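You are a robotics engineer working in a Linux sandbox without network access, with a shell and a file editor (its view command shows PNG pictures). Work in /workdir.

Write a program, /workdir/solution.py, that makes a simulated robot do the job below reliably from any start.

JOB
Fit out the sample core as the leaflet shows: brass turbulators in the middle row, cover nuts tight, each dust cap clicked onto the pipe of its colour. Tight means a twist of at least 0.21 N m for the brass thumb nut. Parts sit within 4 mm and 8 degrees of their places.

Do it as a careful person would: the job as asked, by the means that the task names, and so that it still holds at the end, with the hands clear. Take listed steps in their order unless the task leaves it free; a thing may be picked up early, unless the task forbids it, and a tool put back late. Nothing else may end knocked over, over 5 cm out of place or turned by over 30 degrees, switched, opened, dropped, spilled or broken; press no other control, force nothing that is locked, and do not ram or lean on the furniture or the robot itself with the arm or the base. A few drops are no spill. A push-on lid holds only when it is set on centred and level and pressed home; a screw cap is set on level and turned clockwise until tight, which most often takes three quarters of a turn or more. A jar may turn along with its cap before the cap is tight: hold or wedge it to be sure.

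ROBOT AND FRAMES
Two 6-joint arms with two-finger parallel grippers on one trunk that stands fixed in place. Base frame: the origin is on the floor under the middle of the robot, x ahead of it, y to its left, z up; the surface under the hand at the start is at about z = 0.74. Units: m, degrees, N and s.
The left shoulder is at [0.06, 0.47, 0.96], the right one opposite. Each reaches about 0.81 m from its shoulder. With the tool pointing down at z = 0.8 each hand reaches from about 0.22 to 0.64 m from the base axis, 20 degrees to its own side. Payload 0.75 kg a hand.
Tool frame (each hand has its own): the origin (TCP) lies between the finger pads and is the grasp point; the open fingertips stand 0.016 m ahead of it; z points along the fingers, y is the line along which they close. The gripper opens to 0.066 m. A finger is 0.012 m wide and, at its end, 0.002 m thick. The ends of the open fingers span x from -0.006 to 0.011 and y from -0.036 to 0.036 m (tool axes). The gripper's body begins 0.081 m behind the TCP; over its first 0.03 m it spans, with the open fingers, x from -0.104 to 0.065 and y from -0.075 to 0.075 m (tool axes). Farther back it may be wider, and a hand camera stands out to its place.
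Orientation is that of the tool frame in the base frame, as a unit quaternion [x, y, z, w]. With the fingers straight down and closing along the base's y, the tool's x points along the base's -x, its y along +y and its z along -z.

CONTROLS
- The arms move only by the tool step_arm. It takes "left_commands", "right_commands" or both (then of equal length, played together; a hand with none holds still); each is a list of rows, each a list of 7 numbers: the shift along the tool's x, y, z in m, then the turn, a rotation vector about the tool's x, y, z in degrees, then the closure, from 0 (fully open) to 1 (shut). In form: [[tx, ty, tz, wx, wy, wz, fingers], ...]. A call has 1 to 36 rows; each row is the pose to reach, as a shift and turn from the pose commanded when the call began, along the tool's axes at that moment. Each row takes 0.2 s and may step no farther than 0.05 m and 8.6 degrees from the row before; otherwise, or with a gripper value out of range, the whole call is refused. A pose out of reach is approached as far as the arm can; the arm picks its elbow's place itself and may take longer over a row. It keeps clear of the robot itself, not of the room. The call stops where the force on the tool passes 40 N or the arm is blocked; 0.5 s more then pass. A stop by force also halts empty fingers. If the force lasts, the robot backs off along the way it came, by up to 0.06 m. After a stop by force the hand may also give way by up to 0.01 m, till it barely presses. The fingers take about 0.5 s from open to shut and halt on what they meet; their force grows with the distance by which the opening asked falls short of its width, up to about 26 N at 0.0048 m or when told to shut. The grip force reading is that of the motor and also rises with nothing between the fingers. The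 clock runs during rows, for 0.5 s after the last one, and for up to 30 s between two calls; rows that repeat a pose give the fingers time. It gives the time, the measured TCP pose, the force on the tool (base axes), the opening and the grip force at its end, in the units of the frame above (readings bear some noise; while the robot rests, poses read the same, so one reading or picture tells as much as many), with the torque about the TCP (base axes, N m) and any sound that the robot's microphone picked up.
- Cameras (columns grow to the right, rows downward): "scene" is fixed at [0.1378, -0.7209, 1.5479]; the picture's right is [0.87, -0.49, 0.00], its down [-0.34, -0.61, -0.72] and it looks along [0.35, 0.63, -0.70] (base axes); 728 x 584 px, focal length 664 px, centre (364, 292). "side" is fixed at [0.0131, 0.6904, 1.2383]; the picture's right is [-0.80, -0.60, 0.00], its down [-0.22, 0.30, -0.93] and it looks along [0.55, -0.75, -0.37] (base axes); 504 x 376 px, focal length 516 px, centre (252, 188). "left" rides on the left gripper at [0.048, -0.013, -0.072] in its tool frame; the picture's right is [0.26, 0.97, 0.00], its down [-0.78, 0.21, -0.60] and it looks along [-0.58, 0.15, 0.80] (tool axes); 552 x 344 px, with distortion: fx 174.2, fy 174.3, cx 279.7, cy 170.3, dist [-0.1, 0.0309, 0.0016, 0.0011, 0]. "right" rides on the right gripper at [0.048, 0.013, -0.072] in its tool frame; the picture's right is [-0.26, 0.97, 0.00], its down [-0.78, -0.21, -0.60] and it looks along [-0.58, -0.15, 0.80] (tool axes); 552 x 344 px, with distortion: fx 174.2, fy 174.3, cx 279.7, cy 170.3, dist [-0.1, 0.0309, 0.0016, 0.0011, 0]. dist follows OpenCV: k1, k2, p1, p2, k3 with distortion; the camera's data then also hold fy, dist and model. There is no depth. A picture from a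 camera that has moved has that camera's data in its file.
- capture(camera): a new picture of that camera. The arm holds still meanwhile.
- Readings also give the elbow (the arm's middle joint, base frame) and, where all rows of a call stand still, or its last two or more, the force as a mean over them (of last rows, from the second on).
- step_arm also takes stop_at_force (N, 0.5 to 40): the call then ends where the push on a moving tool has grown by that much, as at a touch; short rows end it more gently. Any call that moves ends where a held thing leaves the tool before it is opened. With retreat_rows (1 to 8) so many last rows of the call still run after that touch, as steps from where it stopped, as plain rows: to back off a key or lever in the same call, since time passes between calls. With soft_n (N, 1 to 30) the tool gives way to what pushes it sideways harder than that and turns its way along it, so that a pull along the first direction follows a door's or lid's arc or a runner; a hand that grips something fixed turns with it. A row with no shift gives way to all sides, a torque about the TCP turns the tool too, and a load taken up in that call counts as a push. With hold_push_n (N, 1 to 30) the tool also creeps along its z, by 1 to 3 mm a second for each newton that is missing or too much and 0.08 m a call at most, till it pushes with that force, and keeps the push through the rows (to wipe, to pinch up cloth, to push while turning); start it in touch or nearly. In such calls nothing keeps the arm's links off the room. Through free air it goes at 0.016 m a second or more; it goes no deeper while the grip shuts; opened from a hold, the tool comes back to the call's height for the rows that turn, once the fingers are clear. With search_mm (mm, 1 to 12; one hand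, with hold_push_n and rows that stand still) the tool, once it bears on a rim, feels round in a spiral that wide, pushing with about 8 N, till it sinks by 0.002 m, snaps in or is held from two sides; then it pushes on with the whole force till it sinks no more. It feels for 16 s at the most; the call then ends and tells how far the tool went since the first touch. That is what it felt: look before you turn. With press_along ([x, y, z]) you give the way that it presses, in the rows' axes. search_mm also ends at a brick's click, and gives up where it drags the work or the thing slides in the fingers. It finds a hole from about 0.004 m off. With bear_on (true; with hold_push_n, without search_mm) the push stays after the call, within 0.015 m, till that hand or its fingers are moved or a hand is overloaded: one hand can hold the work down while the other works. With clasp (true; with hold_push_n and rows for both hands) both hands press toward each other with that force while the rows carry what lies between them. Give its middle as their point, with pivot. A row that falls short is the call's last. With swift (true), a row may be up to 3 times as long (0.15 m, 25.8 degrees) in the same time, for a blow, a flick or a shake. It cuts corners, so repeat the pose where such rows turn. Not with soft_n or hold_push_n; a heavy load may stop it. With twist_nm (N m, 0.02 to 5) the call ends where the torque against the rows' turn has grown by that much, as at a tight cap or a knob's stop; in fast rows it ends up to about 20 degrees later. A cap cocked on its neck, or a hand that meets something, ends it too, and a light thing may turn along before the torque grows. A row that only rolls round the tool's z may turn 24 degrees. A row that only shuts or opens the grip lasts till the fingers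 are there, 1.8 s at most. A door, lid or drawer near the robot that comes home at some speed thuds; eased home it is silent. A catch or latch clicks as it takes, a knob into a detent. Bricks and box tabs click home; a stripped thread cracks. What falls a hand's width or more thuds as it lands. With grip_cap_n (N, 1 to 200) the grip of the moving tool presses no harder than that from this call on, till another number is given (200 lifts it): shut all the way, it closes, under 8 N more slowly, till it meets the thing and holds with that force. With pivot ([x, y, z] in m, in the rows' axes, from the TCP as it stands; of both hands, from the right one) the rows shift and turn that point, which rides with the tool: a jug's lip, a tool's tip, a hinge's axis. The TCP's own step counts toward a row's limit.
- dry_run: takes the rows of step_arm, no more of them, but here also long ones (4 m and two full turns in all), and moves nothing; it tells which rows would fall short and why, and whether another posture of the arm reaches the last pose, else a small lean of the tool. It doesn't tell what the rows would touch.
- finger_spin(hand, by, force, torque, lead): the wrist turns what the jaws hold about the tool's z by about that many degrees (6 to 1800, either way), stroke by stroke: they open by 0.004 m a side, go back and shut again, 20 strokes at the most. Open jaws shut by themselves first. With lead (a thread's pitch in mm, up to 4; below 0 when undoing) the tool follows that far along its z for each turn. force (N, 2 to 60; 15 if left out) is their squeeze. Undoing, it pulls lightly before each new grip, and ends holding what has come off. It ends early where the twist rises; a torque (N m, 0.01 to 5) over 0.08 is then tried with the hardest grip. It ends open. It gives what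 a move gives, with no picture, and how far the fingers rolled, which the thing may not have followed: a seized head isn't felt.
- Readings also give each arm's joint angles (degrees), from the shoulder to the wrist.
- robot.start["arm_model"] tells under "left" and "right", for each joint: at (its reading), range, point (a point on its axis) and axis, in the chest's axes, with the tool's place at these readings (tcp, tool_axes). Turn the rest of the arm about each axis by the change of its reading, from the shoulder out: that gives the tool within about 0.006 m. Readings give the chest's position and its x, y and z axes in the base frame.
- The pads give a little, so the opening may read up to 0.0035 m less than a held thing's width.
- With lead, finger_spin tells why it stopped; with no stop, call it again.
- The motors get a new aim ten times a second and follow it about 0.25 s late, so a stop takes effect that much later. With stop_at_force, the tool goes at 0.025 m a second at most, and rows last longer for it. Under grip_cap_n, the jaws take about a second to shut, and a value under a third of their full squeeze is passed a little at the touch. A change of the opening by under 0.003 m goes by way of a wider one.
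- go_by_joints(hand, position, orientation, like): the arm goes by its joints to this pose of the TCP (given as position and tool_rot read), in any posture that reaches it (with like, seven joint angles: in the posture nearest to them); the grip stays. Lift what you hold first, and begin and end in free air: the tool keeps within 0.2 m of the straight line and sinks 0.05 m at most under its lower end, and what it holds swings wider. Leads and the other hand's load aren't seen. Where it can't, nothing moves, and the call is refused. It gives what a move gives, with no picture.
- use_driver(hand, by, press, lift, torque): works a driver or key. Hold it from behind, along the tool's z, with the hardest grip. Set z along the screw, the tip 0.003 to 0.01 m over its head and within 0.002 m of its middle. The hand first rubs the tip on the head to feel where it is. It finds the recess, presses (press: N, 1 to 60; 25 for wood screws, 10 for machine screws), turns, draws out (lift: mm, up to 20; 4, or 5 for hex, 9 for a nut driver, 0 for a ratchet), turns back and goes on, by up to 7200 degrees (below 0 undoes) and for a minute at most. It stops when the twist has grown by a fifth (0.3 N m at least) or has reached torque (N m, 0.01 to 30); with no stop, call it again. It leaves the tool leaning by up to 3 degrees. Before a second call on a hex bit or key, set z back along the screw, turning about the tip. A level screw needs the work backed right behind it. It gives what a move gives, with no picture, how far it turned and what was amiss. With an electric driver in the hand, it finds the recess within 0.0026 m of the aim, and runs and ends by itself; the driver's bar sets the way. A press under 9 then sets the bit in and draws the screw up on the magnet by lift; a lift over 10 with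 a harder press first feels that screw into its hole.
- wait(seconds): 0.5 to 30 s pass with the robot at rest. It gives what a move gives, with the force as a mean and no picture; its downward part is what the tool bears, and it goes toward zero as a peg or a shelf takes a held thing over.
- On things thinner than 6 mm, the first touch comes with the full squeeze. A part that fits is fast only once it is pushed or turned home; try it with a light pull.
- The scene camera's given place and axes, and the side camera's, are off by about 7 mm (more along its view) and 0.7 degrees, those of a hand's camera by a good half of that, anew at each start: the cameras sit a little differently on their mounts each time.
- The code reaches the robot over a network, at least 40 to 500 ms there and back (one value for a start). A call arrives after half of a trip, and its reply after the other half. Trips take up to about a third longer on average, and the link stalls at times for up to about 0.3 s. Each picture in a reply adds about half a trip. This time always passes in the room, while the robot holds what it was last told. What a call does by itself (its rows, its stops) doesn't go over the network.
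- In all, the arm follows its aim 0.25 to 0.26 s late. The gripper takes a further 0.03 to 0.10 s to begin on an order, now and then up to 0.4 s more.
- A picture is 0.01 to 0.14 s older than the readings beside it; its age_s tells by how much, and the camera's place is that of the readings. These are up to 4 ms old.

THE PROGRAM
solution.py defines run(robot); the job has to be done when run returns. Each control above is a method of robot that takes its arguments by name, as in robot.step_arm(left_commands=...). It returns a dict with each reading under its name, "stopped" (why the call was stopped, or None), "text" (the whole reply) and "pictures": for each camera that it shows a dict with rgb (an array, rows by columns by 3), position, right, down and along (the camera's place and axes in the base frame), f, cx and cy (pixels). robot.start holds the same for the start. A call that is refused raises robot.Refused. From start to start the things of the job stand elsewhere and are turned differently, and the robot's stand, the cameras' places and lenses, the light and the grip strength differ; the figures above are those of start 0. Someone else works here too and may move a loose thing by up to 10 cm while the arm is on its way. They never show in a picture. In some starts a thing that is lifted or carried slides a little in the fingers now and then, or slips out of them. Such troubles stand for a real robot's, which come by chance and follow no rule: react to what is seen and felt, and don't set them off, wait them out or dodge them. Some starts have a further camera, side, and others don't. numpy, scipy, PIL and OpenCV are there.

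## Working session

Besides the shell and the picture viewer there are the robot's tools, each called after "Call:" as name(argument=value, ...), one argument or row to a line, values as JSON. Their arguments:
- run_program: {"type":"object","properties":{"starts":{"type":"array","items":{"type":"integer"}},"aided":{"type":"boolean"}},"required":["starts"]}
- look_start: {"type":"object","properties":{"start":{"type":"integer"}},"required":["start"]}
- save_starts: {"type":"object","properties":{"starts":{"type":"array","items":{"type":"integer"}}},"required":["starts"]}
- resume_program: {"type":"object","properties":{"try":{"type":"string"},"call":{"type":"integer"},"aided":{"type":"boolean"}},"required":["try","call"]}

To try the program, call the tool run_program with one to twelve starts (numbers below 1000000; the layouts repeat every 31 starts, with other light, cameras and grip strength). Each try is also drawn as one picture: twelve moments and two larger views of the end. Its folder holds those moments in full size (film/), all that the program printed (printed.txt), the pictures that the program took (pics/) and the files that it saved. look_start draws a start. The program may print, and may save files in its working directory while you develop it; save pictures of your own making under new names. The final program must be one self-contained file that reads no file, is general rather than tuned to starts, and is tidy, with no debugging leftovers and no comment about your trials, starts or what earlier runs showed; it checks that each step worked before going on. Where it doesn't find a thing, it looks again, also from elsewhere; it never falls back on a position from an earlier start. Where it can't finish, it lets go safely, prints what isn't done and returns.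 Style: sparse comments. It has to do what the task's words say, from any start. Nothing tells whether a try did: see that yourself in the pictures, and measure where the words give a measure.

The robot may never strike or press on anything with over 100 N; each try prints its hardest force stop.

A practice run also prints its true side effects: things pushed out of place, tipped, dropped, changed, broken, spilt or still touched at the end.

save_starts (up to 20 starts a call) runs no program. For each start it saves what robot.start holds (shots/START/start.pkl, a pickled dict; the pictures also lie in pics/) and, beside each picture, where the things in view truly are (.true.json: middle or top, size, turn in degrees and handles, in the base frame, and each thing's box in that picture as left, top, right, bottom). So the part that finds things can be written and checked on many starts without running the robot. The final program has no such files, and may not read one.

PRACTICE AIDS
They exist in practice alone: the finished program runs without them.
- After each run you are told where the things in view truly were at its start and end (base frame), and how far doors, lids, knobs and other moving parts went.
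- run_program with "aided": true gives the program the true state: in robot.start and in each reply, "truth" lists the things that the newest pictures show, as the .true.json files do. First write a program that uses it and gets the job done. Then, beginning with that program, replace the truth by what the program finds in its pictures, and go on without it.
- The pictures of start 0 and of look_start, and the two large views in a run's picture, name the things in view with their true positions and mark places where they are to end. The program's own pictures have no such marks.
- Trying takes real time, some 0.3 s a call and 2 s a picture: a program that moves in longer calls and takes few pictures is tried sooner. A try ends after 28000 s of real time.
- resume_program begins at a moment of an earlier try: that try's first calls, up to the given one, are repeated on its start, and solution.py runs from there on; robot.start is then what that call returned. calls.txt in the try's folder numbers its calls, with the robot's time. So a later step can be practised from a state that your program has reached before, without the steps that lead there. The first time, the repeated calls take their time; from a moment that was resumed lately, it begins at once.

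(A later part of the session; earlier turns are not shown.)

```bash
cd /workdir && cat src/d_arm.py
```

```text
# ---------------------------------------------------------------- arms

WRIST = 0.2
STRETCH = 0.593
OPEN = 0.066
LIFTABLE = 1.33
TRUNK = 0.179
FOREARM_ROLL = 125 * DEG
FRESH, FELT, KEPT = range(3)


class Chain:
    """An arm's kinematics."""

    def __init__(self, model, chest):
        self.used = [i for i, axis in enumerate(model["axis"]) if norm(axis) > 0.5]
        self.at = np.radians(model["at"])[self.used]
        self.limits = np.radians(model["range"])[self.used]
        self.axes = unit(np.array(model["axis"])[self.used])
        self.points = np.array(model["point"])[self.used] + chest
        self.tcp = frame(chest + model["tcp"], squared_up(np.transpose(model["tool_axes"])))
        self.shoulder = self.points[1]

    def forward(self, q):
        T, axes, points = np.eye(4), [], []
        for axis, point, turn in zip(self.axes, self.points, q - self.at):
            axes.append(T[:3, :3] @ axis)
            points.append(put(T, point))
            R = rot(axis * turn)
            T = T @ frame(point - R @ point, R)
        return T @ self.tcp, np.array(axes), np.array(points)

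    def misfit(self, T, q):
        now, axes, points = self.forward(q)
        return (np.r_[T[:3, 3] - now[:3, 3], rotvec(T[:3, :3] @ now[:3, :3].T)],
                np.vstack([np.cross(axes, now[:3, 3] - points).T, axes.T]))

    def inverse(self, T, q):
        for _ in range(60):
            miss, J = self.misfit(T, q)
            if np.abs(miss).max() < 1e-6:
                return q
            step = np.linalg.solve(J.T @ J + 1e-7 * np.eye(6), J.T @ miss)
            q = q + step * min(1.0, 0.25 / np.abs(step).max())
        raise Trouble("a pose is out of reach")

    def toward(self, T, q, ease=0.1):
        """The next joint angles on a path; a nearly straight wrist gives up some turn rather than spin."""
        weight, rolls, start = sigmas(30, 1) ** 2, np.array([0, 0, 0, 1, 0, 1]), q
        for _ in range(30):
            miss, J = self.misfit(T, q)
            hold = rolls * max(0.0, ease - 0.4 * min(abs(q[4]), abs(start[4]))) ** 2 + 1e-7
            step = np.linalg.solve(J.T * weight @ J + np.diag(hold), J.T * weight @ miss + hold * (start - q))
            q = q + step * min(1.0, 0.25 / max(np.abs(step).max(), 1e-9))
            if np.abs(step).max() < 1e-6:
                break
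        if norm(miss[:3]) > 2 * MM:
            raise Trouble("a pose is out of reach")
        return q

    def carry(self, q, wrist):
        """Brings the wrist to a point by the three great joints."""
        q = q.copy()
        for _ in range(12):
            now, axes, points = self.forward(q)
            at = put(now, -WRIST * Z)
            if norm(wrist - at) < 1e-5:
                break
            step = np.linalg.solve(np.cross(axes[:3], at - points[:3]).T, wrist - at)
            q[:3] += step * min(1.0, 0.3 / np.abs(step).max())
        return q

    def posture(self, T):
        """The joint angles for a pose, with the elbow up and the forearm rolled least."""
        to, home = (put(P, -WRIST * Z) - self.shoulder for P in (T, self.tcp))
        if norm(to) > STRETCH + 0.009:
            raise Trouble("a pose is out of reach")
        q = self.at.copy()
        q[0] += wrap(np.arctan2(to[1], to[0]) - np.arctan2(home[1], home[0])) * self.axes[0, 2]
        q = self.carry(q, self.shoulder + to)
        q[3:] = 0, 0.7, 0
        q = wrap(self.inverse(T, q))
        return wrap(q * (1, 1, 1, 1, -1, 1) + np.array([0, 0, 0, np.pi, 0, np.pi])) if abs(q[3]) > FOREARM_ROLL else q


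def steps_to(length, step):
    n = int(np.ceil(length / step)) if length > MM else 0
    return [length * (k + 1) / n for k in range(n)]


def between(A, B, t):
    """A pose on the way from A to B; the wrist goes straight, so it stays within reach."""
    R = A[:3, :3] @ rot(t * rotvec(A[:3, :3].T @ B[:3, :3]))
    return frame((1 - t) * put(A, -WRIST * Z) + t * put(B, -WRIST * Z) + WRIST * R[:, 2], R)


def apart(A, B, shift, turn):
    """How many steps of this shift and turn lie between two poses."""
    d = untwist(inv(A) @ B)
    return max(norm(d[:3]) / shift, norm(d[3:]) / turn)


class Arm:
    """One arm, moved in true poses: the joints' offsets, their sag and their friction are made up for."""

    DEAD = np.array([0.012, 0.02, 0.025, 0.05, 0.05, 0.08]) * DEG
    GIVE = np.array([0.22, 0.19, 0.15, 0.7, 0.7, 4.0]) * DEG

    def __init__(self, robot, side):
        self.robot, self.side = robot, side
        self.sign = 1 if side == "left" else -1
        self.chain = Chain(robot.start["arm_model"][side], np.round(robot.start["chest position"], 2))
        self.offset, self.way, self.extra = np.zeros((3, 6))
        self.closure = self.weight = self.width = 0.0
        self.heard, self.source = "", None
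        cloud = hand_cloud(OPEN, self.sign)[0]
        self.hull, self.load, self.stopped = cloud[ConvexHull(cloud).vertices], np.zeros((0, 3)), None
        self.note(robot.wait(seconds=1.0))
        view = View(robot.capture(camera=side)["pictures"][side])
        self.mount = self.mount_read = inv(self.chain.forward(self.q)[0]) @ view.read
        self.swing_to(self.q)

    def note(self, reply):
        self.reply = reply
        read = frame(reply[self.side + "_position"], Rotation.from_quat(reply[self.side + "_tool_rot"]).as_matrix())
        self.q = self.chain.inverse(read, np.radians(reply[self.side + "_joint angles"])[self.chain.used])
        self.opening = reply[self.side + "_opening"]
        self.force = np.array(reply[self.side + "_force"])
        self.listen(reply)

    def listen(self, reply):
        self.heard += "".join(line for line in reply["text"].splitlines() if line.startswith("heard"))

    @property
    def tool(self):
        return self.chain.forward(self.q + self.offset)[0]

    def bearing(self, p):
        d = p - self.chain.shoulder
        return np.arctan2(d[1], d[0])

    def stretch(self, T):
        return norm(put(T, -WRIST * Z) - self.chain.shoulder)

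    def links(self, T):
        """The elbow and the wrist in a pose, from the shoulder."""
        wrist = put(T, -WRIST * Z) - self.chain.shoulder
        up = np.arcsin(wrist[2] / norm(wrist)) + np.arccos(min(norm(wrist) / 0.606, 1))
        return 0.303 * (np.cos(up) * unit(wrist * (X + Y)) + np.sin(up) * Z), wrist

    def strain(self, T):
        """How awkward a pose is for the arm: stretched, cramped, near the trunk, or with the wrist straight or wound up."""
        elbow, wrist = self.links(T)
        pitch = unit(np.cross(wrist - elbow, T[:3, 2]))
        pitch *= 1 if pitch @ unit(np.cross(Z, wrist)) > np.cos(FOREARM_ROLL) else -1
        bend, roll = np.degrees(np.arccos(np.clip([unit(wrist - elbow) @ T[:3, 2], pitch @ T[:3, 1]], -1, 1)))
        slope = np.degrees(np.arcsin(elbow[2] / norm(elbow)))
        room = (self.hull @ T[0, :3]).min() + T[0, 3] - TRUNK
        if norm(wrist) > STRETCH or slope < 14 or room < 0 or bend > 116 or roll > 165:
            return np.inf
        excess = ((norm(wrist) - 0.55) / 0.02, (0.28 - norm(wrist)) / 0.04, (24 - bend) / 6, (bend - 85) / 10,
                  (roll - 140) / 12, (20 - slope) / 4, (0.02 - room) / 0.01)
        return float(np.sum(np.maximum(excess, 0) ** 2))

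    def bowed(self, T):
        """Whether the wrist bends downward in a pose; to bend it upward, the forearm has to roll over."""
        elbow, wrist = self.links(T)
        return np.cross(wrist - elbow, T[:3, 2]) @ np.cross(Z, wrist) > 0

    def burden(self, T, weight=None):
        """The moment on the shoulder in kg m. Not far past LIFTABLE it holds the arm but cannot raise it."""
        reaches = [norm(p[:2]) for p in (*self.links(T), T[:3, 3] - self.chain.shoulder)]
        return np.dot(reaches, (1.14, 1.18, 0.48 + (self.weight if weight is None else weight)))

    def hoisted(self, T, height):
        """A pose raised by the elbow alone."""
        elbow, wrist = self.links(T)
        out = np.sqrt(norm(wrist - elbow) ** 2 - ((wrist - elbow)[2] + height) ** 2) - norm((wrist - elbow)[:2])
        return shifted(T, height * Z + out * unit(wrist * (X + Y)))

    def crowding(self, T, opening, blocks):
        """How close the hand comes to things in a pose."""
        P, room = hand_cloud(round(opening, 3), self.sign)
        share = (gaps(put(T, P), blocks) / room).min()
        return np.inf if share < 0.3 else 9 * max(1 - share, 0) ** 2

    def effort(self, T, opening, blocks):
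        cost = max(self.strain(T), self.strain(shifted(T, 0.06 * Z)))
        return cost + self.crowding(T, opening, blocks) if cost < 25 else np.inf

    def face(self, p, grip, blocks, opening_of, cost_of=lambda azimuth: 0, lift=0.06):
        """The cheapest azimuth for a grip on an upright thing at a point: cost and azimuth."""
        options = []
        for turn in np.arange(-110, 111, 5) * DEG:
            azimuth = self.bearing(p) + turn
            T = flat(p, azimuth) @ grip
            cost = cost_of(azimuth) + (turn / (70 * DEG)) ** 2 + max(self.strain(T), self.strain(shifted(T, lift * Z)))
            options.append((cost, azimuth, T))
        best = (np.inf, None)
        for cost, azimuth, T in sorted(options, key=lambda option: option[0]):
            if cost >= best[0]:
                break
            best = min(best, (cost + self.crowding(T, opening_of(azimuth), blocks), azimuth), key=lambda o: o[0])
        return best

    def look(self):
        reply = self.robot.capture(camera=self.side)
        self.listen(reply)
        view = View(reply["pictures"][self.side])
        view.q = self.q = self.chain.inverse(view.read @ inv(self.mount_read), self.q)
        view.pose = self.tool @ self.mount
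        for side in (-1, 1):
            for hull in FINGER_HULLS:
                view.hide(put(inv(self.mount), filled(finger_points(self.opening, side, hull))))
        return view

    def joints(self, poses, start=None, ease=0.1):
        path = [self.q if start is None else start]
        for T in poses:
            q = self.chain.toward(T, path[-1] + self.offset, ease) - self.offset
            if np.any(np.abs(q - self.chain.limits.mean(1)) > np.ptp(self.chain.limits, axis=1) / 2 - 2 * DEG):
                raise Trouble("a joint would pass its limit")
            path.append(q)
        return path[1:]

    def swing_to(self, aim):
        """Goes by the joints; this also makes the motors' aim known again."""
        T, like = self.chain.forward(aim)[0], np.zeros(7)
        like[self.chain.used] = np.degrees(aim)
        self.note(self.robot.go_by_joints(hand=self.side, position=T[:3, 3].tolist(), like=like.tolist(),
                                          orientation=Rotation.from_matrix(T[:3, :3]).as_quat().tolist()))
        self.aim = aim

    def send(self, aims, closure=None, **options):
        """Plays the motors' aims, with more rows wherever a step is too long."""
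        self.closure = self.closure if closure is None else float(np.clip(closure, 0, 1))
        steps, last = [], self.aim
        for aim in aims:
            n = 1 + int(apart(self.chain.forward(last)[0], self.chain.forward(aim)[0], 0.044, 7.8 * DEG))
            steps += [last + (aim - last) * (k + 1) / n for k in range(n)]
            last = aim
        for first in range(0, len(steps), 36):
            poses, back = [self.chain.forward(q)[0] for q in steps[first:first + 36]], inv(self.chain.forward(self.aim)[0])
            rows = [(untwist(back @ T) / sigmas(1, DEG)).tolist() + [self.closure] for T in poses]
            self.note(self.robot.step_arm(**{self.side + "_commands": rows}, **options))
            self.stopped = self.reply["stopped"]
            if self.stopped:
                self.swing_to(self.q + self.lag(self.q)[0])
                break
            self.aim = self.chain.inverse(poses[-1], self.q)
        if len(self.load) and ("left the tool" in (self.stopped or "") or not self.spans(self.width)):
            raise Slipped("a part slipped from the %s hand" % self.side)

    def spans(self, width):
        """Whether the shut fingers have something of about this width between them."""
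        return self.opening > 0.25 * MM and abs(self.opening - width) < 6 * MM

    def lag(self, q):
        """How far each motor trails its aim by the weight it bears, and by friction against the way it turns."""
        T = self.chain.forward(q)[0]
        out, load = norm(self.links(T)[1][:2]), self.weight * norm((T[:3, 3] - self.chain.shoulder)[:2])
        return (np.array([0, 0.26 - 3.69 * out - 2.4 * load, -0.35 - 1.2 * load, 0, -0.3 - load, 0]) * DEG,
                np.array([0.13, 0.22 + 1.65 * out + 0.6 * load, 0.25, 0.08, 0.08, 0.08]) * DEG)

    def give(self, q, force):
        """How far past its place each soft joint is to be aimed for the pads to press down with a force."""
        T, axes, points = self.chain.forward(q + self.offset)
        return -force * self.GIVE * np.cross(axes, put(T, PAD) - points)[:, 2]

    def follow(self, path, closure=None, hold=2, lag=FRESH, press=0.0, **options):
        """Goes through the joint angles; each motor is aimed ahead by its lag: as reckoned, as felt now, or as before."""
        if lag != KEPT:
            sag, band = self.lag(self.q)
            self.extra = (self.aim - self.q - sag - self.way * band) * (lag == FELT)
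        at, aim, aims = self.q, self.aim, []
        for last, goal in zip([self.q] + path, path):
            brisk = max(0.7, 14 * (1.47 - self.burden(self.chain.forward(last)[0]))) * DEG
            n = 1 + int(max(last[1] - goal[1], 0) / brisk)
            for q in np.linspace(last, goal, n + 1)[1:]:
                moves = np.abs(q - at) > self.DEAD
                self.way = np.where(moves, np.sign(q - at), self.way)
                sag, band = self.lag(q)
                aim = np.where(moves, q + sag + self.extra + self.way * band + self.give(q, press), aim)
                at = np.where(moves, q, at)
                aims.append(aim)
        self.send(aims + [aim] * hold, closure, **options)

    def go(self, *goals, pace=0.035, **options):
        """Goes straight by way of the goals."""
        poses, last = [], self.tool
        for goal in goals:
            n = 1 + int(apart(last, goal, pace, min(7.5 * DEG, pace / 0.2)))
            poses += [between(last, goal, (k + 1) / n) for k in range(n)]
            last = goal
        self.follow(self.joints(poses), **options)

    def creep(self, shift, pace=0.006, hold=1, **options):
        """Shifts the tool a little, with the motors' lag taken as it is now."""
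        self.go(shifted(self.tool, shift), pace=pace, hold=hold, lag=FELT, **options)

    def push(self, force):
        """Presses down where the tool is."""
        (sag, band), give = self.lag(self.q), self.give(self.q, force)
        self.way = np.clip(give / band, -1, 1)
        aim = self.q + sag + self.way * band + give
        self.send([(self.aim + aim) / 2, aim, aim])

    def settle(self, point, target, heights, within=0.5 * MM, tries=3):
        """Lowers a point of the tool onto the vertical through a target, step by step."""
        for height in heights:
            self.creep((target + height * Z - put(self.tool, point)) * (0.75, 0.75, 0.85))
        for _ in range(tries):
            miss = target + heights[-1] * Z - put(self.tool, point)
            if norm(miss[:2]) < within and miss[2] > -1.5 * MM:
                break
            self.creep(0.75 * np.r_[miss[:2], min(miss[2], -0.4 * MM)])
        return put(self.tool, point) - target

    def dock(self, goal, points, heights, within=0.5 * MM, tries=4):
        """Lowers the tool toward a pose, step by step, until these points of it lie over their places."""
        for n, height in enumerate(list(heights) + [heights[-1]] * tries):
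            miss = put(goal, points) + height * Z - put(self.tool, points)
            rise = miss[:, 2].mean()
            if n >= len(heights) and np.linalg.norm(miss[:, :2], axis=1).max() < within and rise > -1.5 * MM:
                break
            step = between(self.tool, shifted(goal, (height - max(rise + 0.4 * MM, 0)) * Z), 0.8)
            if self.weight and self.burden(step) > LIFTABLE:
                step = shifted(step, min(0.0, 0.55 * (self.joints([step])[0] - self.q)[1]) * Z)
            self.go(step, pace=0.006, hold=1, lag=FELT)
        return put(self.tool, points) - put(goal, points)

    def lowest(self, T):
        return put(T, np.vstack([self.hull, self.load]))[:, 2].min()

    def travel(self, goal, floor, opening=None):
        """Rises, crosses by the joints with the hand and its load above a floor, and sinks to the goal."""
        closure = None if opening is None else 1 - opening / OPEN
        here, last = self.tool, self.chain.posture(goal) - self.offset
        rise = self.joints([shifted(here, h * Z) for h in steps_to(floor - self.lowest(here), 0.03)], None, 0.25)
        sink = self.joints([shifted(goal, h * Z) for h in steps_to(floor - self.lowest(goal), 0.025)], last, 0.25)
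        start, (end, *sink) = (rise or [self.q])[-1], sink[::-1] + [last]
        n = 1 + int(max(np.abs((end - start) / np.radians([5, 6, 8, 12, 8, 12]))))
        cross = []
        for q in np.linspace(start, end, n + 1)[1:] + self.offset:
            T = self.chain.forward(q)[0]
            cross.append(self.chain.carry(q, put(T, -WRIST * Z) + max(0.0, floor - self.lowest(T)) * Z) - self.offset)
        if rise and closure is not None:
            self.follow(rise, hold=0)
            rise = []
        self.follow(rise + cross + sink, closure)
        if self.stopped:
            raise Trouble("the %s arm was stopped on its way" % self.side)

    def grip(self, opening, rows=2, **options):
        self.send([self.aim] * rows, 1 - opening / OPEN, **options)

    def take(self, T, points, width):
        """Shuts the fingers on a part at T, and gives its pose in the tool's frame."""
        self.grip(0, rows=5)
        if not self.spans(width):
            raise Slipped("the %s hand missed a part" % self.side)
        held = inv(self.tool) @ T
        self.load, self.width, self.source = put(held, points), width, self.tool
        return held

    def let_go(self, opening, rise=0.0):
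        self.load, self.weight = self.load[:0], 0.0
        self.grip(opening, rows=3)
        if rise:
            self.go(shifted(self.tool, rise * Z), pace=0.012)


class Survey:
    """Finds the core's place, the joints' offsets and the cameras' mounts from sightings of core and fingers."""

    def __init__(self, arms):
        self.arms = arms
        self.core = None
        self.sightings = []
        self.mounts = {arm: np.zeros(6) for arm in arms}

    def add(self, arm, q, fit):
        """A sighting of the core, or of the fingers where q is None."""
        weight = np.linalg.inv(0.3 * fit.cov + np.diag(sigmas(0.25 * MM, 0.1 * DEG) ** 2))
        self.sightings.append((arm, q, fit.T, weight))
        for _ in range(3 if len(self.sightings) < 30 else 1):
            self.improve()

    def improve(self):
        sigma = np.r_[1, 1, 0.1 * MM, 1, np.tile(np.r_[np.array([1.5, 1, 1, 3, 3, 4]) * DEG,
                                                         2.5 * MM, 2.5 * MM, 4.5 * MM, [0.4 * DEG] * 3], 2)]
        state = np.concatenate([[0, 0, 0 if self.core is None else self.core[2, 3] - SHEET, 0]]
                               + [np.r_[arm.offset, self.mounts[arm]] for arm in self.arms])
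        H, g = np.diag(sigma ** -2.0), -state / sigma ** 2
        for arm, q, seen, weight in self.sightings:
            J, at = np.zeros((6, len(state))), 4 + 12 * self.arms.index(arm)
            T = inv(arm.mount)
            if q is not None:
                tool, axes, points = arm.chain.forward(q + arm.offset)
                T = T @ inv(tool) @ self.core
                back = self.core[:3, :3].T
                J[:3, :3], J[5, 3] = back, 1
                J[:, at:at + 6] = -np.vstack([back @ np.cross(axes, self.core[:3, 3] - points).T, back @ axes.T])
            back = T[:3, :3].T
            J[:3, at + 6:at + 9] = J[3:, at + 9:at + 12] = -back
            J[:3, at + 9:at + 12] = -back @ np.cross(np.eye(3), T[:3, 3]).T
            miss = untwist(inv(seen) @ T)
            trust = 1 / (1 + miss @ weight @ miss / 50) if len(self.sightings) > 14 else 1
            H += trust * J.T @ weight @ J
            g -= trust * J.T @ weight @ miss
        step = np.linalg.solve(H, g)
        if self.core is not None:
            self.core = flat(self.core[:3, 3] + step[:3], yaw_of(self.core) + step[3])
        for arm, d in zip(self.arms, step[4:].reshape(-1, 12)):
            arm.offset = arm.offset + d[:6]
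            self.mounts[arm] = self.mounts[arm] + d[6:]
            arm.mount = arm.mount_read @ twist(self.mounts[arm])
```

```bash
cd /workdir && cat src/e_bench.py src/f_turb.py
```

```text
# ---------------------------------------------------------------- finding things

def viewpoint(point, distance, azimuth, lean, roll=0.0):
    """The tool's pose that shows a point in the clear part of the hand camera's picture."""
    R = leaning(azimuth, lean) @ rot(Z * roll)
    return frame(point - R @ (np.array([0.048, 0, -0.072]) + distance * unit(np.array([-0.17, 0, 1]))), R)


class Bench:
    """Both arms, and what their cameras have found."""

    def __init__(self, robot):
        self.robot = robot
        self.left, self.right = self.arms = [Arm(robot, "left"), Arm(robot, "right")]
        self.survey = Survey(self.arms)
        self.rack = self.busy = None
        self.lying, self.standing = [], []
        self.wanted = [THUMB_NUT, THUMB_NUT, RED_CAP, BLUE_CAP]
        self.covered = False

    @property
    def core(self):
        return self.survey.core

    @property
    def floor(self):
        """The height above which a hand is clear of everything."""
        return (COVER_TOP + NOZZLE if self.covered else SHEET + STUD) + 0.014

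    def park(self, arm):
        azimuth = -arm.sign * 12 * DEG
        home = frame(arm.chain.shoulder + 0.33 * heading(azimuth) + 0.03 * Z, leaning(azimuth, 10 * DEG))
        arm.travel(home, self.floor + 0.01)

    def call_on(self, arm):
        """Gives the bench to one arm; the other stands back."""
        for other in self.arms:
            if other is not arm and self.busy in (other, None):
                self.park(other)
        self.busy = arm

    def free_hand(self):
        """Puts back what the working hand still holds, opens it and raises it."""
        arm = self.busy
        if len(arm.load) and arm.spans(arm.width):
            with contextlib.suppress(Trouble):
                arm.travel(shifted(arm.source, 0.08 * Z), self.floor)
                arm.go(arm.source, pace=0.008)
        with contextlib.suppress(Trouble):
            arm.let_go(min(arm.width + 0.016, OPEN), 0.03)

    def persist(self, step, patience=8):
        """Does a step, and begins it anew after a mishap; a part that only got away is worth more tries."""
        while True:
            try:
                return step()
            except (Trouble, self.robot.Refused) as trouble:
                self.free_hand()
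                patience -= 1 if isinstance(trouble, Slipped) else 3
                if patience <= 0:
                    raise Trouble(trouble) from trouble
                print("Trying again:", trouble)

    def regard(self, arm, point, distance, swing=0.0, lean=30 * DEG, roll=0.0):
        """Takes a picture of a point, leaning farther where the arm is too short."""
        self.call_on(arm)
        while True:
            goal = viewpoint(point, distance, arm.bearing(point) + swing, lean, roll)
            if arm.stretch(goal) < STRETCH - 0.01:
                break
            lean, distance = min(lean + 2 * DEG, 50 * DEG), distance + 4 * MM
        arm.travel(shifted(goal, max(0.0, self.floor - arm.lowest(goal)) * Z), self.floor)
        return arm.look()

    def sight_fingers(self, arm, view):
        view.hidden, hidden = np.zeros_like(view.hidden), view.hidden
        model, T = fingers_model(arm.opening), inv(arm.mount_read)
        doubt = np.r_[3 * MM, 3 * MM, 4 * MM, [0.4 * DEG] * 3]
        fit = refine(view, model, search(view, model, T, np.diag(doubt), 1.2 * MM), 3 * doubt, prior=T)
        view.hidden = hidden
        if fit.share > 0.8:
            self.survey.add(arm, None, fit)
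        return fit.share > 0.8

    def sight_core(self, arm, view, places=None, swing=0.0):
        fits = []
        for place in places or [self.core]:
            T = inv(view.pose) @ place
            if swing:
                T = search(view, core_model, T, spread(T, sigmas(swing / 8, DEG), swing), 3 * MM)
            fits.append(refine(view, core_model, T, sigmas(0.02, 10 * DEG), (4, 2.5, 1.5) if swing else (2.5, 1.5)))
        fit = max(fits, key=lambda f: f.count)
        if fit.count < 110 or fit.share < 0.6:
            return False
        if self.core is None:
            place = view.pose @ fit.T
            self.survey.core = flat([*place[:2, 3], SHEET], yaw_of(place))
        self.survey.add(arm, view.q, fit)
        view.pose = arm.chain.forward(view.q + arm.offset)[0] @ arm.mount
        return True

    def calibrate(self, arm):
        ahead = np.array([0.56, 0.0, SHEET])
        for distance, shift, swing in ((0.28, 0, 0), (0.34, 0.12, 15), (0.34, -0.12, -15), (0.42, 0, 0)):
            centre = ahead + shift * Y if self.core is None else self.core[:3, 3]
            view = self.regard(arm, centre, distance, swing * DEG, 33 * DEG)
            self.sight_fingers(arm, view)
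            places = scan(view, core_model, centre, (0.16, 0.2), np.arange(-24, 25, 4) * DEG, keep=3)
            if self.sight_core(arm, view, places, 3 * DEG):
                break
        else:
            raise Trouble("the core is not in sight")
        seen = 0
        for n, (distance, swing, lean, roll) in enumerate((
                (0.2, 0, 38, 0), (0.21, 32, 28, 0), (0.24, 30, 42, -28), (0.33, 0, 45, 30), (0.26, -10, 15, -25),
                (0.21, -32, 28, 0), (0.22, -30, 44, 25), (0.18, 0, 30, 0))):
            view = self.regard(arm, self.core[:3, 3], distance, swing * DEG, lean * DEG, roll * DEG)
            if n % 3 == 0:
                self.sight_fingers(arm, view)
            seen += self.sight_core(arm, view, swing=(2 if n < 4 else 0.7) * DEG)
        if seen < 5:
            raise Trouble("the %s arm could not be calibrated" % arm.side)

    def fixed_blocks(self):
        core = self.core
        blocks = [block(core, HALF_SHEET, 0)]
        blocks += [block(core @ frame(stud), (0, 0), STUD, 4 * MM) for stud in STUDS]
        blocks += [block(core @ frame(pipe), (0, 0), 0, 9 * MM) for pipe in PIPES]
        blocks += [block(core, (0, PIPES[0][1]), -0.04, PIPE_RADIUS)]
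        blocks += [block(core @ frame((0.16 + d) * X + 0.04 * Y), (0.06, 0.14), 1.85 * d) for d in (0.015, 0.04, 0.07)]
        return blocks + self.standing + ([] if self.rack is None else [block(self.rack, HALF_RACK, 0)])

    def all_blocks(self, but=None):
        return self.fixed_blocks() + [part.block() for part in self.lying if part is not but]

    def remember(self, part):
        self.lying = [other for other in self.lying
                      if norm(other.p - part.p) > 0.018 and (other.kind is not part.kind or part.kind is THUMB_NUT)] + [part]

    def spot_rounds(self, view, centre, half):
        """Notes the nuts and caps that a picture shows lying at a level, beside those that are known there."""
        for kind in dict.fromkeys(self.wanted):
            for spot in spots(view, kind.hue, centre + 8 * MM * Z, half):
                if 5 * MM < gaps(spot[None], self.all_blocks())[0] < 9 * MM and kind.colours(view, spot):
                    part = Loose(kind, spot).sight(view, lambda way: (18, 0, 14)[way.turns])
                    if part:
                        self.remember(part)

    def find_rounds(self):
        """Looks about until all the nuts and caps that are still wanted are known."""
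        left, right = self.arms
        places = [(arm, x, y, TABLE) for arm, x, y in (
            (right, -0.15, -0.06), (right, -0.1, -0.24), (left, -0.15, 0.08), (right, -0.26, -0.2), (left, -0.26, 0),
            (right, 0.02, -0.2), (left, 0, 0.18), (right, -0.1, -0.4), (left, -0.2, 0.25))]
        if self.covered:
            places[2:2] = (right, 0, -0.03, COVER_TOP), (left, 0, 0.03, COVER_TOP)
        for arm, x, y, z in places:
            known = [part.kind for part in self.lying]
            if all(known.count(kind) >= self.wanted.count(kind) for kind in self.wanted):
                break
            centre = np.r_[put(self.core, [x, y, 0])[:2], z]
            view = self.regard(arm, centre, 0.27 if z == TABLE else 0.19, lean=14 * DEG)
            self.spot_rounds(view, centre, (0.22, 0.26) if z == TABLE else (0.08, 0.14))

    def find_round(self, kind):
        self.find_rounds()
        parts = [part for part in self.lying if part.kind is kind]
        if not parts:
            raise Trouble("no %s is in sight" % kind.name)
        return parts

    def examine(self, part, unchanged=False):
        """Makes sure how a part lies, by a close and unobstructed look at one of its ends."""
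        def drawback(eye, azimuth):
            veiled = part.veiled(put(flat(part.p, azimuth), eye), self.all_blocks(part))
            return 6 * np.sin(azimuth - part.yaw) ** 2 * (part.turns == 1) + 50 * veiled

        options = [(*arm.face(part.p, pose, self.all_blocks(), lambda _: OPEN,
                              functools.partial(drawback, (pose @ arm.mount)[:3, 3])), arm, pose) for arm in self.arms
                   for lean in np.array([30, 15, 45]) * DEG for pose in [viewpoint(0 * Z, 0.15, 0, lean)]]
        cost, azimuth, arm, pose = min(options, key=lambda option: option[0] + (option[2] is not self.busy))
        if cost > 30:
            return part
        self.call_on(arm)
        arm.travel(flat(part.p, azimuth) @ pose, self.floor)
        return self.confirm(part, arm.look(), unchanged)

    def confirm(self, part, view, unchanged):
        """Notes how a picture shows a known part."""
        self.lying.remove(part)
        for obstacle in self.all_blocks():
            if part.veiled(view.pose[:3, 3], [obstacle]):
                view.hide(put(inv(view.pose), filled(corners(obstacle))), 2)
        seen = part.sight(view, lambda way: 8 * way.lies_like(part))
        if seen:
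            self.remember(seen)
        if not seen or unchanged and not seen.lies_like(part):
            raise Slipped("the %s is not as it was seen" % part.kind.name)
        return seen

    def free_places(self, blocks):
        """The roomiest places on the table that both arms reach."""
        places = np.array([(x, y, TABLE) for x in np.arange(0.29, 0.48, 0.02) for y in np.arange(-0.16, 0.17, 0.02)])
        far = [max(norm((place - arm.chain.shoulder)[:2]) for arm in self.arms) for place in places]
        merit = np.minimum(gaps(places, blocks, False), 0.08) - 0.5 * np.maximum(far, 0.57)
        for _ in range(4):
            place = places[merit.argmax()]
            merit[np.linalg.norm(places - place, axis=1) < 0.06] = -np.inf
            yield place

    def pipe_for(self, kind):
        """The pipe that belongs to a cap, by the coloured band on either pipe."""
        for swing in np.array([0, 25, -25]) * DEG:
            for arm, (pipe, other) in ((self.left, PIPES), (self.right, PIPES[::-1]))[::1 if self.busy is self.left else -1]:
                p = put(self.core, pipe - BAND * Z)
                view = self.regard(arm, p, 0.2, swing * arm.sign, 35 * DEG)
                facing = p + PIPE_RADIUS * unit((view.pose[:3, 3] - p) * (X + Y))
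                band = tone(view, facing + np.linspace(-3 * MM, 3 * MM, 7)[:, None] * Z)
                if band is not None and abs(band[RED] - band[BLUE]) > 0.6:
                    return pipe if (band[RED] > band[BLUE]) == (kind is RED_CAP) else other
        raise Trouble("the pipes' colours are not in sight")

    def find_rack(self):
        arm, guess = self.left, np.array([0.49, 0.24, SHEET])
        for shift, distance in ((0, 0.26), (0.07 * Y, 0.3), (-0.07 * X, 0.3), (0.07 * X, 0.34)):
            view = self.regard(arm, guess + shift, distance, 10 * DEG, 28 * DEG)
            places = scan(view, rack_model, guess, (0.17, 0.18), np.arange(-56, 57, 4) * DEG, keep=3)
            fits = [refine(view, rack_model, inv(view.pose) @ T, sigmas(4 * MM, 2 * DEG) * (1, 1, 0.3, 0.1, 0.1, 1))
                    for T in places]
            fit = max(fits, key=lambda f: f.count)
            if fit.count > 130 and fit.share > 0.6:
                self.rack = levelled(view.pose @ fit.T)
                view = self.face_rack()
                if view:
                    return view
        raise Trouble("the rack is not in sight")

    def face_rack(self):
        """Looks at the tabs' faces, and makes sure of the rack's place."""
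        swing = np.clip(yaw_of(self.rack) - self.left.bearing(self.rack[:3, 3]), -35 * DEG, 35 * DEG)
        view = self.regard(self.left, self.rack[:3, 3], 0.21, swing, 38 * DEG)
        fit = refine(view, rack_model, inv(view.pose) @ self.rack, sigmas(2 * MM, DEG) * (1, 1, 1, 0.1, 0.1, 1))
        if fit.count > 160 and fit.share > 0.62:
            self.rack = levelled(view.pose @ fit.T)
            return view


# ---------------------------------------------------------------- turbulators

TIP_GAP = 3.5 * MM
DROPS = np.array([1, 7, 13, 21, 30]) * MM
FLOOR = SHEET + STUD + 0.014
LEANS = [float(lean) for lean in np.arange(6, 67, 3) * DEG]


class Hole:
    """A hole of the rack or the core, and the turbulator that hangs in it."""

    def __init__(self, p, metal=None, yaw=0.0):
        self.p, self.metal, self.yaw = p, metal, yaw

    def block(self):
        return block(flat(self.p, self.yaw), (HALF_TAB - 2 * MM, 0), TAB, 3 * MM)


@functools.cache
def tab_grip(lean):
    """The tool's pose on a tab that lies along x, in the frame of its hole."""
    R = leaning(0, lean)
    P = hand_cloud(0.0, 1)[0]
    low = (P[P[:, 2] > 0] @ R.T)[:, 2].min()
    return frame(-(R @ PINCH) * (X + Y) + (TIP_GAP - low) * Z, R)


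def straddle(skew):
    """The opening that clears a tab which lies askew between the fingers."""
    return 14 * MM + 18 * MM * np.tan(abs(skew))


class Turbulators:
    def __init__(self, bench):
        self.bench = bench
        self.slots = []
        self.tubes = [Hole(put(bench.core, tube)) for tube in TUBES]
        self.along = yaw_of(bench.core) + 90 * DEG

    def read_rack(self):
        view, rack = self.bench.find_rack(), self.bench.rack
        self.slots = [Hole(put(rack, slot), yaw=yaw_of(rack) - 90 * DEG) for slot in SLOTS]
        wood = tone(view, put(rack, [(x, y, 0) for x in np.linspace(-0.085, 0.085, 12) for y in (-0.063, 0.063)]))
        face = np.array([(0, y, z) for y in np.linspace(-8, 8, 5) for z in (7, 9, 11)]) * MM
        for hole, slot in zip(self.slots, SLOTS):
            seen = tone(view, put(rack, slot + face))
            if seen is not None:
                light, yellow = (seen - wood)[[LIGHT, YELLOW]]
                hole.metal = "brass" if yellow > 0.17 else "steel" if max(abs(light), -2 * yellow) > 0.2 else None
        metals = [slot.metal for slot in self.slots]
        if metals.count("brass") < len(MIDDLE_ROW) or metals.count("steel") < len(BACK_ROW + FRONT_ROW):
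            raise Trouble("not all turbulators are in sight")

    def blocks(self, near, but=None):
        return self.bench.fixed_blocks() + [hole.block() for hole in self.slots + self.tubes
                                            if hole.metal and hole is not but and norm(hole.p - near) < 0.19]

    def plan(self, arm, source, target, along=None):
        """Cost, lean and the two azimuths for moving a turbulator; its tab may be wanted along a heading."""
        def skew(azimuth):
            return wrap(azimuth - source.yaw, np.pi)

        def pick_cost(azimuth):
            return (skew(azimuth) / (22 * DEG)) ** 2 if abs(skew(azimuth)) < 42 * DEG else np.inf

        def place_cost(azimuth):
            if along is None:
                return (wrap(azimuth - self.along, np.pi) / (80 * DEG)) ** 2
            return (wrap(azimuth - along, np.pi) / (35 * DEG)) ** 2

        plans = []
        around_source, around_target = self.blocks(source.p), self.blocks(target.p, source)
        for lean in LEANS[3:]:
            grip = tab_grip(lean)
            second, place = min((arm.face(target.p + drop * Z, grip, around_target, lambda _: 8 * MM,
                                          lambda a: place_cost(a) + drop / 0.01, 0.11 - drop) for drop in DROPS[2::2]),
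                                key=lambda option: option[0])
            if second < np.inf:
                first, pick = arm.face(source.p, grip, around_source, lambda a: straddle(skew(a)), pick_cost, 0.11)
                plans.append((first + second + (lean / (50 * DEG)) ** 2, lean, pick, place))
        return min(plans, key=lambda plan: plan[0], default=(np.inf,))

    def pick(self, arm, hole, lean, azimuth):
        """Draws a turbulator from its hole and gives its pose in the tool's frame."""
        goal = flat(hole.p, azimuth) @ tab_grip(lean)
        arm.travel(shifted(goal, 0.024 * Z), FLOOR, straddle(wrap(azimuth - hole.yaw, np.pi)))
        arm.settle(put(inv(goal), hole.p), hole.p, np.array([17, 11, 4, 0]) * MM, 0.8 * MM, 2)
        held = arm.take(flat(hole.p, azimuth), [-BLADE * Z], MM)
        hole.yaw = azimuth
        arm.creep((BLADE + 0.012) * Z, pace=0.012, hold=0)
        return frame(held[:3, 3] * (X + Z), rot(Y * np.arctan2(held[0, 2], held[2, 2])))

    def in_hand(self, arm, held, doubt):
        """Where the blade hangs now; None if the hand is empty."""
        view = arm.look()
        for sigma in (doubt, 3 * doubt):
            T, clear = match(view, blade_model, inv(arm.mount) @ held @ frame(-3 * MM * Z),
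                             np.array([1.2 * sigma, 0.4, 4, 0.3, sigma, 0.5]) * sigmas(MM, DEG), 0.7 * MM, int(300 * sigma))
            if clear > 0.56:
                return arm.mount @ T

    def insert(self, arm, hole, held, azimuth):
        """Lowers the held turbulator into a hole as far as there is room for the hand, and lets go."""
        def at(height):
            return flat(hole.p + height * Z, azimuth) @ inv(held)

        blocks = self.blocks(hole.p)
        drop = min(DROPS[::-1], key=lambda h: arm.strain(at(h)) + arm.crowding(at(h), 8 * MM, blocks) + h / 0.01)
        arm.travel(at(BLADE + 0.018), FLOOR)
        for attempt in range(4):
            seen = self.in_hand(arm, held, 1 + 2 * min(attempt, 1))
            held = held if seen is None else seen
            tip = put(held, -BLADE * Z)
            if tilt_of(arm.tool @ held) > 3 * DEG:
                arm.travel(at(BLADE + 0.018), SHEET + 0.01)
            arm.settle(tip, hole.p, np.array([10, 5]) * MM, 1.0 * MM, 2)
            for depth in np.linspace(12 * MM, BLADE - drop, 3):
                arm.creep(hole.p - depth * Z - put(arm.tool, tip), pace=0.008)
                sunk = hole.p[2] - put(arm.tool, tip)[2]
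                if arm.stopped or sunk < depth - 6 * MM:
                    break
            if sunk > 24 * MM:
                return arm.let_go(8 * MM, 0.03)
            arm.go(shifted(arm.tool, (sunk + 0.018) * Z), pace=0.012)
        raise Trouble("a turbulator does not go in")

    def shows_tab(self, view, hole, around=12):
        """Whether a picture shows a tab in a hole; notes how it is turned."""
        yaws = hole.yaw + np.arange(-around, around + 1, 24) * DEG
        T, clear = max((match(view, tab_model, inv(view.pose) @ flat(hole.p, yaw),
                              np.array([1, 1, 0.5, 0.5, 0.5, 8]) * sigmas(MM, DEG), 0.8 * MM, 100) for yaw in yaws),
                       key=lambda found: found[1])
        if clear > 0.6:
            hole.yaw = yaw_of(view.pose @ T)
        return clear > 0.6

    def filled(self, hole):
        """Looks for a tab in a hole, from several sides if need be."""
        arms = self.bench.arms if hole in self.tubes else [self.bench.left]
        return any(self.shows_tab(self.bench.regard(arm, hole.p, 0.15, swing * DEG), hole, 84)
                   for arm in arms for swing in (0, -25, 25))

    def move(self, arm, source, target, along=None):
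        metal, begun = source.metal, []

        def attempt():
            if begun:
                target.metal, source.metal = (metal if self.filled(hole) else None for hole in (target, source))
                if target.metal and not source.metal:
                    return
            if target.metal or not source.metal:
                raise Trouble("a %s turbulator is lost" % metal)
            cost, *plan = self.plan(arm, source, target, along)
            if cost == np.inf:
                raise Trouble("a turbulator is out of reach")
            begun.append(plan)
            self.carry(arm, source, target, *plan)

        self.bench.persist(attempt)

    def carry(self, arm, source, target, lean, first, second):
        self.bench.call_on(arm)
        held = self.pick(arm, source, lean, first)
        metal, source.metal = source.metal, None
        self.insert(arm, target, held, second)
        target.metal, target.yaw = metal, second

    def route(self, tube, row, metal):
        """The moves that fill a tube; what the left arm cannot reach it leaves in a nearer tube for the right one."""
        left, right = self.bench.arms
        sources = [slot for slot in self.slots if slot.metal == metal]
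        if not sources:
            raise Trouble("no %s turbulator is left" % metal)

        def fetch(target, along=None):
            return min(((self.plan(left, slot, target, along), (left, slot, target, along)) for slot in sources),
                       key=lambda option: option[0][0])

        plan, leg = fetch(tube)
        routes = [(plan[0], [leg])]
        stops = [stop for stop in self.tubes if not stop.metal and stop is not tube
                 and (stop in row or (stop in self.tubes[4:7]) != (metal == "brass"))]
        for stop in stops if plan[0] > 9 else []:
            first, leg = fetch(stop, right.bearing(stop.p))
            if first[0] < np.inf:
                second = self.plan(right, Hole(stop.p, metal, first[3]), tube)
                routes.append((0.6 * (first[0] + second[0]) + (2 if stop in row else 4), [leg, (right, stop, tube)]))
        cost, route = min(routes, key=lambda option: option[0])
        if cost == np.inf:
            raise Trouble("a tube is out of reach")
        return route

    def fill(self, row, metal):
        for tube in row:
            for leg in self.route(tube, row, metal):
                self.move(*leg)
        view = self.bench.regard(self.bench.left, np.mean([tube.p for tube in row], 0), 0.16)
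        if not all(self.shows_tab(view, tube) or self.filled(tube) for tube in row):
            raise Trouble("a tube is seen to be empty")

    def fit(self):
        self.bench.persist(self.read_rack)
        for row, metal in ((self.tubes[:4], "steel"), (self.tubes[4:7], "brass"), (self.tubes[7:], "steel")):
            self.fill(row, metal)
        self.bench.standing += [tube.block() for tube in self.tubes]
```

```bash
cd /workdir && cat src/g_plates.py
```

```text
# ---------------------------------------------------------------- gasket and cover

LYING = np.array([1, 1, 0.3, 0.1, 0.1, 1])


def tip_grip(point, azimuth, lean, depth):
    """The tool's pose with the pads over a point and the fingertips this far below it."""
    return flat(point - (depth + TIP_GAP) * Z, azimuth) @ tab_grip(lean)


class Plate:
    """A part that the right hand sets over the two studs while the left one watches.

    Its frame is in its top face, with the holes on y.
    """

    def __init__(self, bench):
        self.bench, self.arm = bench, bench.right
        self.T = self.held = self.trim = None
        self.holes = np.array(STUDS) - self.thick * Z
        self.underside = np.array([(x, y, -self.thick) for x in np.linspace(-0.061, 0.061, 9)
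                                   for y in np.linspace(-0.1, 0.1, 15)])

    def fit_lying(self, view, places):
        fits = [refine(view, self.model, inv(view.pose) @ T, sigmas(4 * MM, 2 * DEG) * LYING) for T in places]
        fit = max(fits, key=lambda f: f.count)
        return levelled(view.pose @ fit.T) if fit.count > 90 and fit.share > 0.68 else None

    def find(self):
        guess = put(self.bench.core, self.near) * (X + Y) + self.rest * Z if self.T is None else self.T[:3, 3]
        for shift, distance in ((0, 0.26), (-0.08 * Y, 0.3), (0.08 * Y, 0.3), (-0.08 * X, 0.33), (0.08 * X, 0.33)):
            view = self.bench.regard(self.arm, guess + shift, distance)
            T = self.fit_lying(view, scan(view, self.model, guess, (0.2, 0.2), np.arange(-90, 90, 4) * DEG, keep=3))
            if T is not None:
                self.T = flat([*T[:2, 3], self.rest], wrap(yaw_of(T), np.pi))
                return
        raise Trouble("the %s is not in sight" % self.name)

    def drawn_in(self, T):
        """The shift toward the shoulder after which the arm can raise the part."""
        inward = -heading(self.arm.bearing(T[:3, 3]))
        return next(s * inward for s in np.arange(0, 0.4, 0.01)
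                    if self.arm.burden(shifted(T, s * inward), self.weight) < LIFTABLE or not self.weight)

    def plan(self):
        arm, place = self.arm, self.bench.core @ frame(self.seat * Z)
        options = [(np.inf, None)]
        for cost, grip in self.grips():
            T = self.T @ grip
            cost += arm.strain(T) + arm.strain(shifted(place @ grip, (STUD + 0.012) * Z))
            if cost < np.inf:
                near = shifted(T, self.drawn_in(T))
                cost += arm.strain(near) + 0.3 * arm.strain(shifted(near, 0.1 * Z)) + apart(T, near, 0.05, 1)
                options.append((cost, grip))
        cost, grip = min(options, key=lambda option: option[0])
        if cost == np.inf:
            raise Trouble("the %s is out of reach" % self.name)
        return grip

    def draw_in(self):
        """Slides the held part nearer, along a free lane; to get there, the elbow lifts it aside."""
        arm, blocks, lanes = self.arm, self.bench.all_blocks(), []
        shift = self.drawn_in(arm.tool)
        for turn in np.arange(0, -45, -3) * DEG:
            swing = flat(arm.chain.shoulder, turn) @ frame(-arm.chain.shoulder)
            swept = [put(swing @ shifted(self.T, t * shift), self.underside) for t in np.linspace(0 if turn else 0.3, 1, 6)]
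            lanes.append((min(gaps(np.vstack(swept) + 9 * MM * Z, blocks).min(), 7 * MM) + 0.002 * turn, turn, swing))
        _, turn, swing = max(lanes, key=lambda lane: lane[0])
        down = arm.tool
        if turn:
            arm.weight, up = self.weight, arm.hoisted(down, 0.028)
            arm.go(up, pace=0.006)
            arm.follow([arm.q - t * np.eye(6)[0] for t in steps_to(-turn, 2 * DEG)], lag=KEPT)
            arm.weight = 0.0
            arm.go(swing @ down, pace=0.005)
        arm.go(swing @ shifted(down, shift), pace=0.008)
        arm.source = arm.tool

    def lookout(self, grip):
        """The left hand's pose that has the core in view and leaves room for the right one."""
        left, core = self.bench.left, self.bench.core
        carried = np.vstack([put(grip, hand_cloud(OPEN, self.arm.sign)[0]), self.underside * (X + Y)])
        taken = KDTree(np.vstack([put(core, carried) + height * Z for height in (0.03, 0.06, 0.09)]))
        options = [(left.strain(T) + distance / 0.02 + ((lean - 33) / 12) ** 2 + (swing / 25) ** 2, T)
                   for distance in np.arange(0.2, 0.37, 0.02) for swing in range(-40, 21, 10) for lean in range(21, 52, 6)
                   for T in [viewpoint(core[:3, 3] + 0.02 * Z, distance, left.bearing(core[:3, 3]) + swing * DEG, lean * DEG)]]
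        for cost, T in sorted(options, key=lambda option: option[0]):
            if cost < np.inf and taken.query(put(T, hand_cloud(OPEN, left.sign)[0]))[0].min() > 0.035:
                return T
        raise Trouble("there is no room to watch the %s" % self.name)

    def keep_watch(self, grip):
        """Posts the left hand, and ties its pictures to what the part is to lie on."""
        left, base = self.bench.left, self.bench.core @ frame((self.seat - self.thick) * Z)
        left.travel(self.lookout(grip), FLOOR, OPEN)
        seen = appears(left.look(), self.base_model, base)
        self.trim = np.eye(4) if seen is None else base @ inv(seen)

    def watch(self):
        view, hand = self.bench.left.look(), hand_cloud(round(self.arm.opening, 3), self.arm.sign)[0]
        view.pose = self.trim @ view.pose
        for piece in (hand[hand[:, 2] > -0.06], hand[hand[:, 2] < -0.05]):
            view.hide(put(inv(view.pose) @ self.arm.tool, piece), 2)
        return view

    def pick(self, grip):
        arm = self.arm
        arm.travel(shifted(self.T @ grip, 0.05 * Z), FLOOR, self.width + 0.016)
        T = appears(arm.look(), self.model, self.T)
        if T is None:
            raise Slipped("the %s has moved" % self.name)
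        self.T = levelled(T)
        arm.dock(self.T @ grip, [PINCH], np.array([30, 16, 6, 0]) * MM, 0.8 * MM, 2)
        self.held = arm.take(self.T, self.underside, self.width)
        if norm(self.drawn_in(arm.tool)):
            self.draw_in()
        arm.weight = self.weight
        arm.go(shifted(arm.tool, 0.05 * Z), pace=0.01)

    def pose_in(self, view, expected):
        """Where a picture shows the part; None if it is not about where it is expected."""
        T, sigma = inv(view.pose) @ expected, sigmas(2 * MM, 1.5 * DEG)
        starts = [T] + [search(view, self.held_model, T, np.diag(k * sigma), 1.5 * MM, 400) for k in (1, 2)]
        fit = max((refine(view, self.held_model, start, 2 * sigma, (3, 2, 1.5)) for start in starts),
                  key=lambda fit: 2 * fit.count - fit.shown.sum())
        return view.pose @ fit.T if fit.count > 50 and fit.share > 0.55 else None

    def track(self, view):
        """Notes how the part lies in the fingers now."""
        seen = self.pose_in(view, self.arm.tool @ self.held)
        if seen is not None:
            self.held = inv(self.arm.tool) @ seen

    def depth_of(self, T):
        """How far the higher of the two holes has come down its stud."""
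        return STUD - put(inv(self.bench.core) @ T, self.holes)[:, 2].max() - self.hollow

    def depth(self):
        self.track(self.watch())
        return self.depth_of(self.arm.tool @ self.held)

    def at_depth(self, depth, wobble=np.eye(4)):
        return self.bench.core @ frame((STUD + self.thick - self.hollow - depth) * Z) @ wobble @ inv(self.held)

    def thread(self):
        """Lowers the part over the studs, circling lightly and ever wider while it rests on them."""
        arm = self.arm
        for heights, within in ((np.arange(self.hollow + 13 * MM, 8 * MM, -5 * MM), MM), ((6 * MM, 4 * MM), 0.6 * MM),
                                ((2.5 * MM,), 0.5 * MM)):
            self.track(self.watch())
            arm.dock(self.at_depth(0), put(self.held, self.holes), heights, within, 2)
        turns = np.linspace(0, 4 * np.pi, 21)
        for n, radius in enumerate(np.array([0, 2, 3, 4, 2.5, 5, 3.5, 6, 4.5, 7]) * MM):
            depth = (5 + min(n, 0.5 * n + 1)) * MM
            arm.go(*[self.at_depth(depth, flat(size * heading(a + n), 5 * size * np.sin((1.5 + n % 2) * a)))
                     for a, size in zip(turns, radius * np.sin(turns / 4) ** 2) if radius or not a], pace=0.003, lag=KEPT)
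            if self.depth() > 3 * MM:
                arm.go(self.at_depth(self.release), pace=0.004, lag=KEPT)
                if self.depth() > 6.5 * MM:
                    return

    def is_down(self, places):
        """Whether the part is seen at one of these places, with both holes well down their studs."""
        view = self.watch()
        return any(T is not None and self.depth_of(T) > 10 * MM and apart(T, place, 4 * MM, 3 * DEG) < 1
                   for place in places for T in [self.pose_in(view, place)])

    def set_on(self):
        arm = self.arm
        self.track(arm.look())
        over = self.at_depth(-0.02 - self.hollow)
        arm.travel(shifted(over, 0.01 * Z - 0.2 * Y - 0.03 * X), over[2, 3] - arm.tool[2, 3] + arm.lowest(arm.tool))
        arm.go(shifted(over, -2 * MM * heading(arm.bearing(over[:3, 3]))), pace=0.025)
        self.thread()
        places = (self.bench.core @ frame(self.seat * Z), arm.tool @ self.held)
        arm.let_go(self.width + 0.007, 0.05)
        if not self.is_down(places):
            self.bench.park(arm)
            if not self.is_down(places):
                raise Trouble("the %s has not come down on its seat" % self.name)

    def fit(self):
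        self.bench.find_rounds()
        self.find()
        grip = self.plan()
        try:
            self.keep_watch(grip)
            self.pick(grip)
            self.set_on()
        finally:
            self.bench.park(self.bench.left)


class Gasket(Plate):
    name, near, rest, weight = "gasket", np.array([-0.09, -0.28, 0]), TABLE + STAND + GASKET, 0.0
    thick = seat = GASKET
    width = HALF_SHEET[1] - HALF_WINDOW[1]
    model = held_model = staticmethod(gasket_model)
    base_model = staticmethod(core_model)
    hollow, release = 0.0, 15 * MM

    def grips(self):
        for along in np.array([0, -12, -24, -36]) * MM:
            for lean in np.arange(0, 53, 3) * DEG:
                yield ((along / 0.03) ** 2 + (lean / (40 * DEG)) ** 2,
                       tip_grip(np.array([along, self.width / 2 - HALF_SHEET[1], 0]), 0, lean, 7 * MM))

    def fit(self):
        super().fit()
        self.bench.standing.append(block(self.T, (0.069, 0.057), -GASKET))


class Cover(Plate):
    name, near, rest, weight = "cover", np.array([0.12, -0.28, 0]), TABLE + COVER, 0.45
    thick, seat = COVER, GASKET + COVER
    width = 2 * NOZZLE_RADIUS
    model = staticmethod(cover_model)
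    held_model = staticmethod(functools.partial(cover_model, hue=ANY))
    base_model = staticmethod(gasket_model)
    hollow, release = 20.5 * MM, 14 * MM

    def grips(self):
        for azimuth in np.arange(-10, 81, 5) * DEG:
            for lean in np.arange(15, 59, 3) * DEG:
                yield (lean / (40 * DEG)) ** 2, tip_grip(5 * MM * heading(azimuth) * np.sin(lean), azimuth, lean, -5 * MM)

    def fit(self):
        super().fit()
        top = self.bench.core @ frame(self.seat * Z)
        self.bench.standing += [block(top, HALF_COVER, 0), block(top, (0, 0), NOZZLE, NOZZLE_RADIUS)]
        self.bench.covered = True
```

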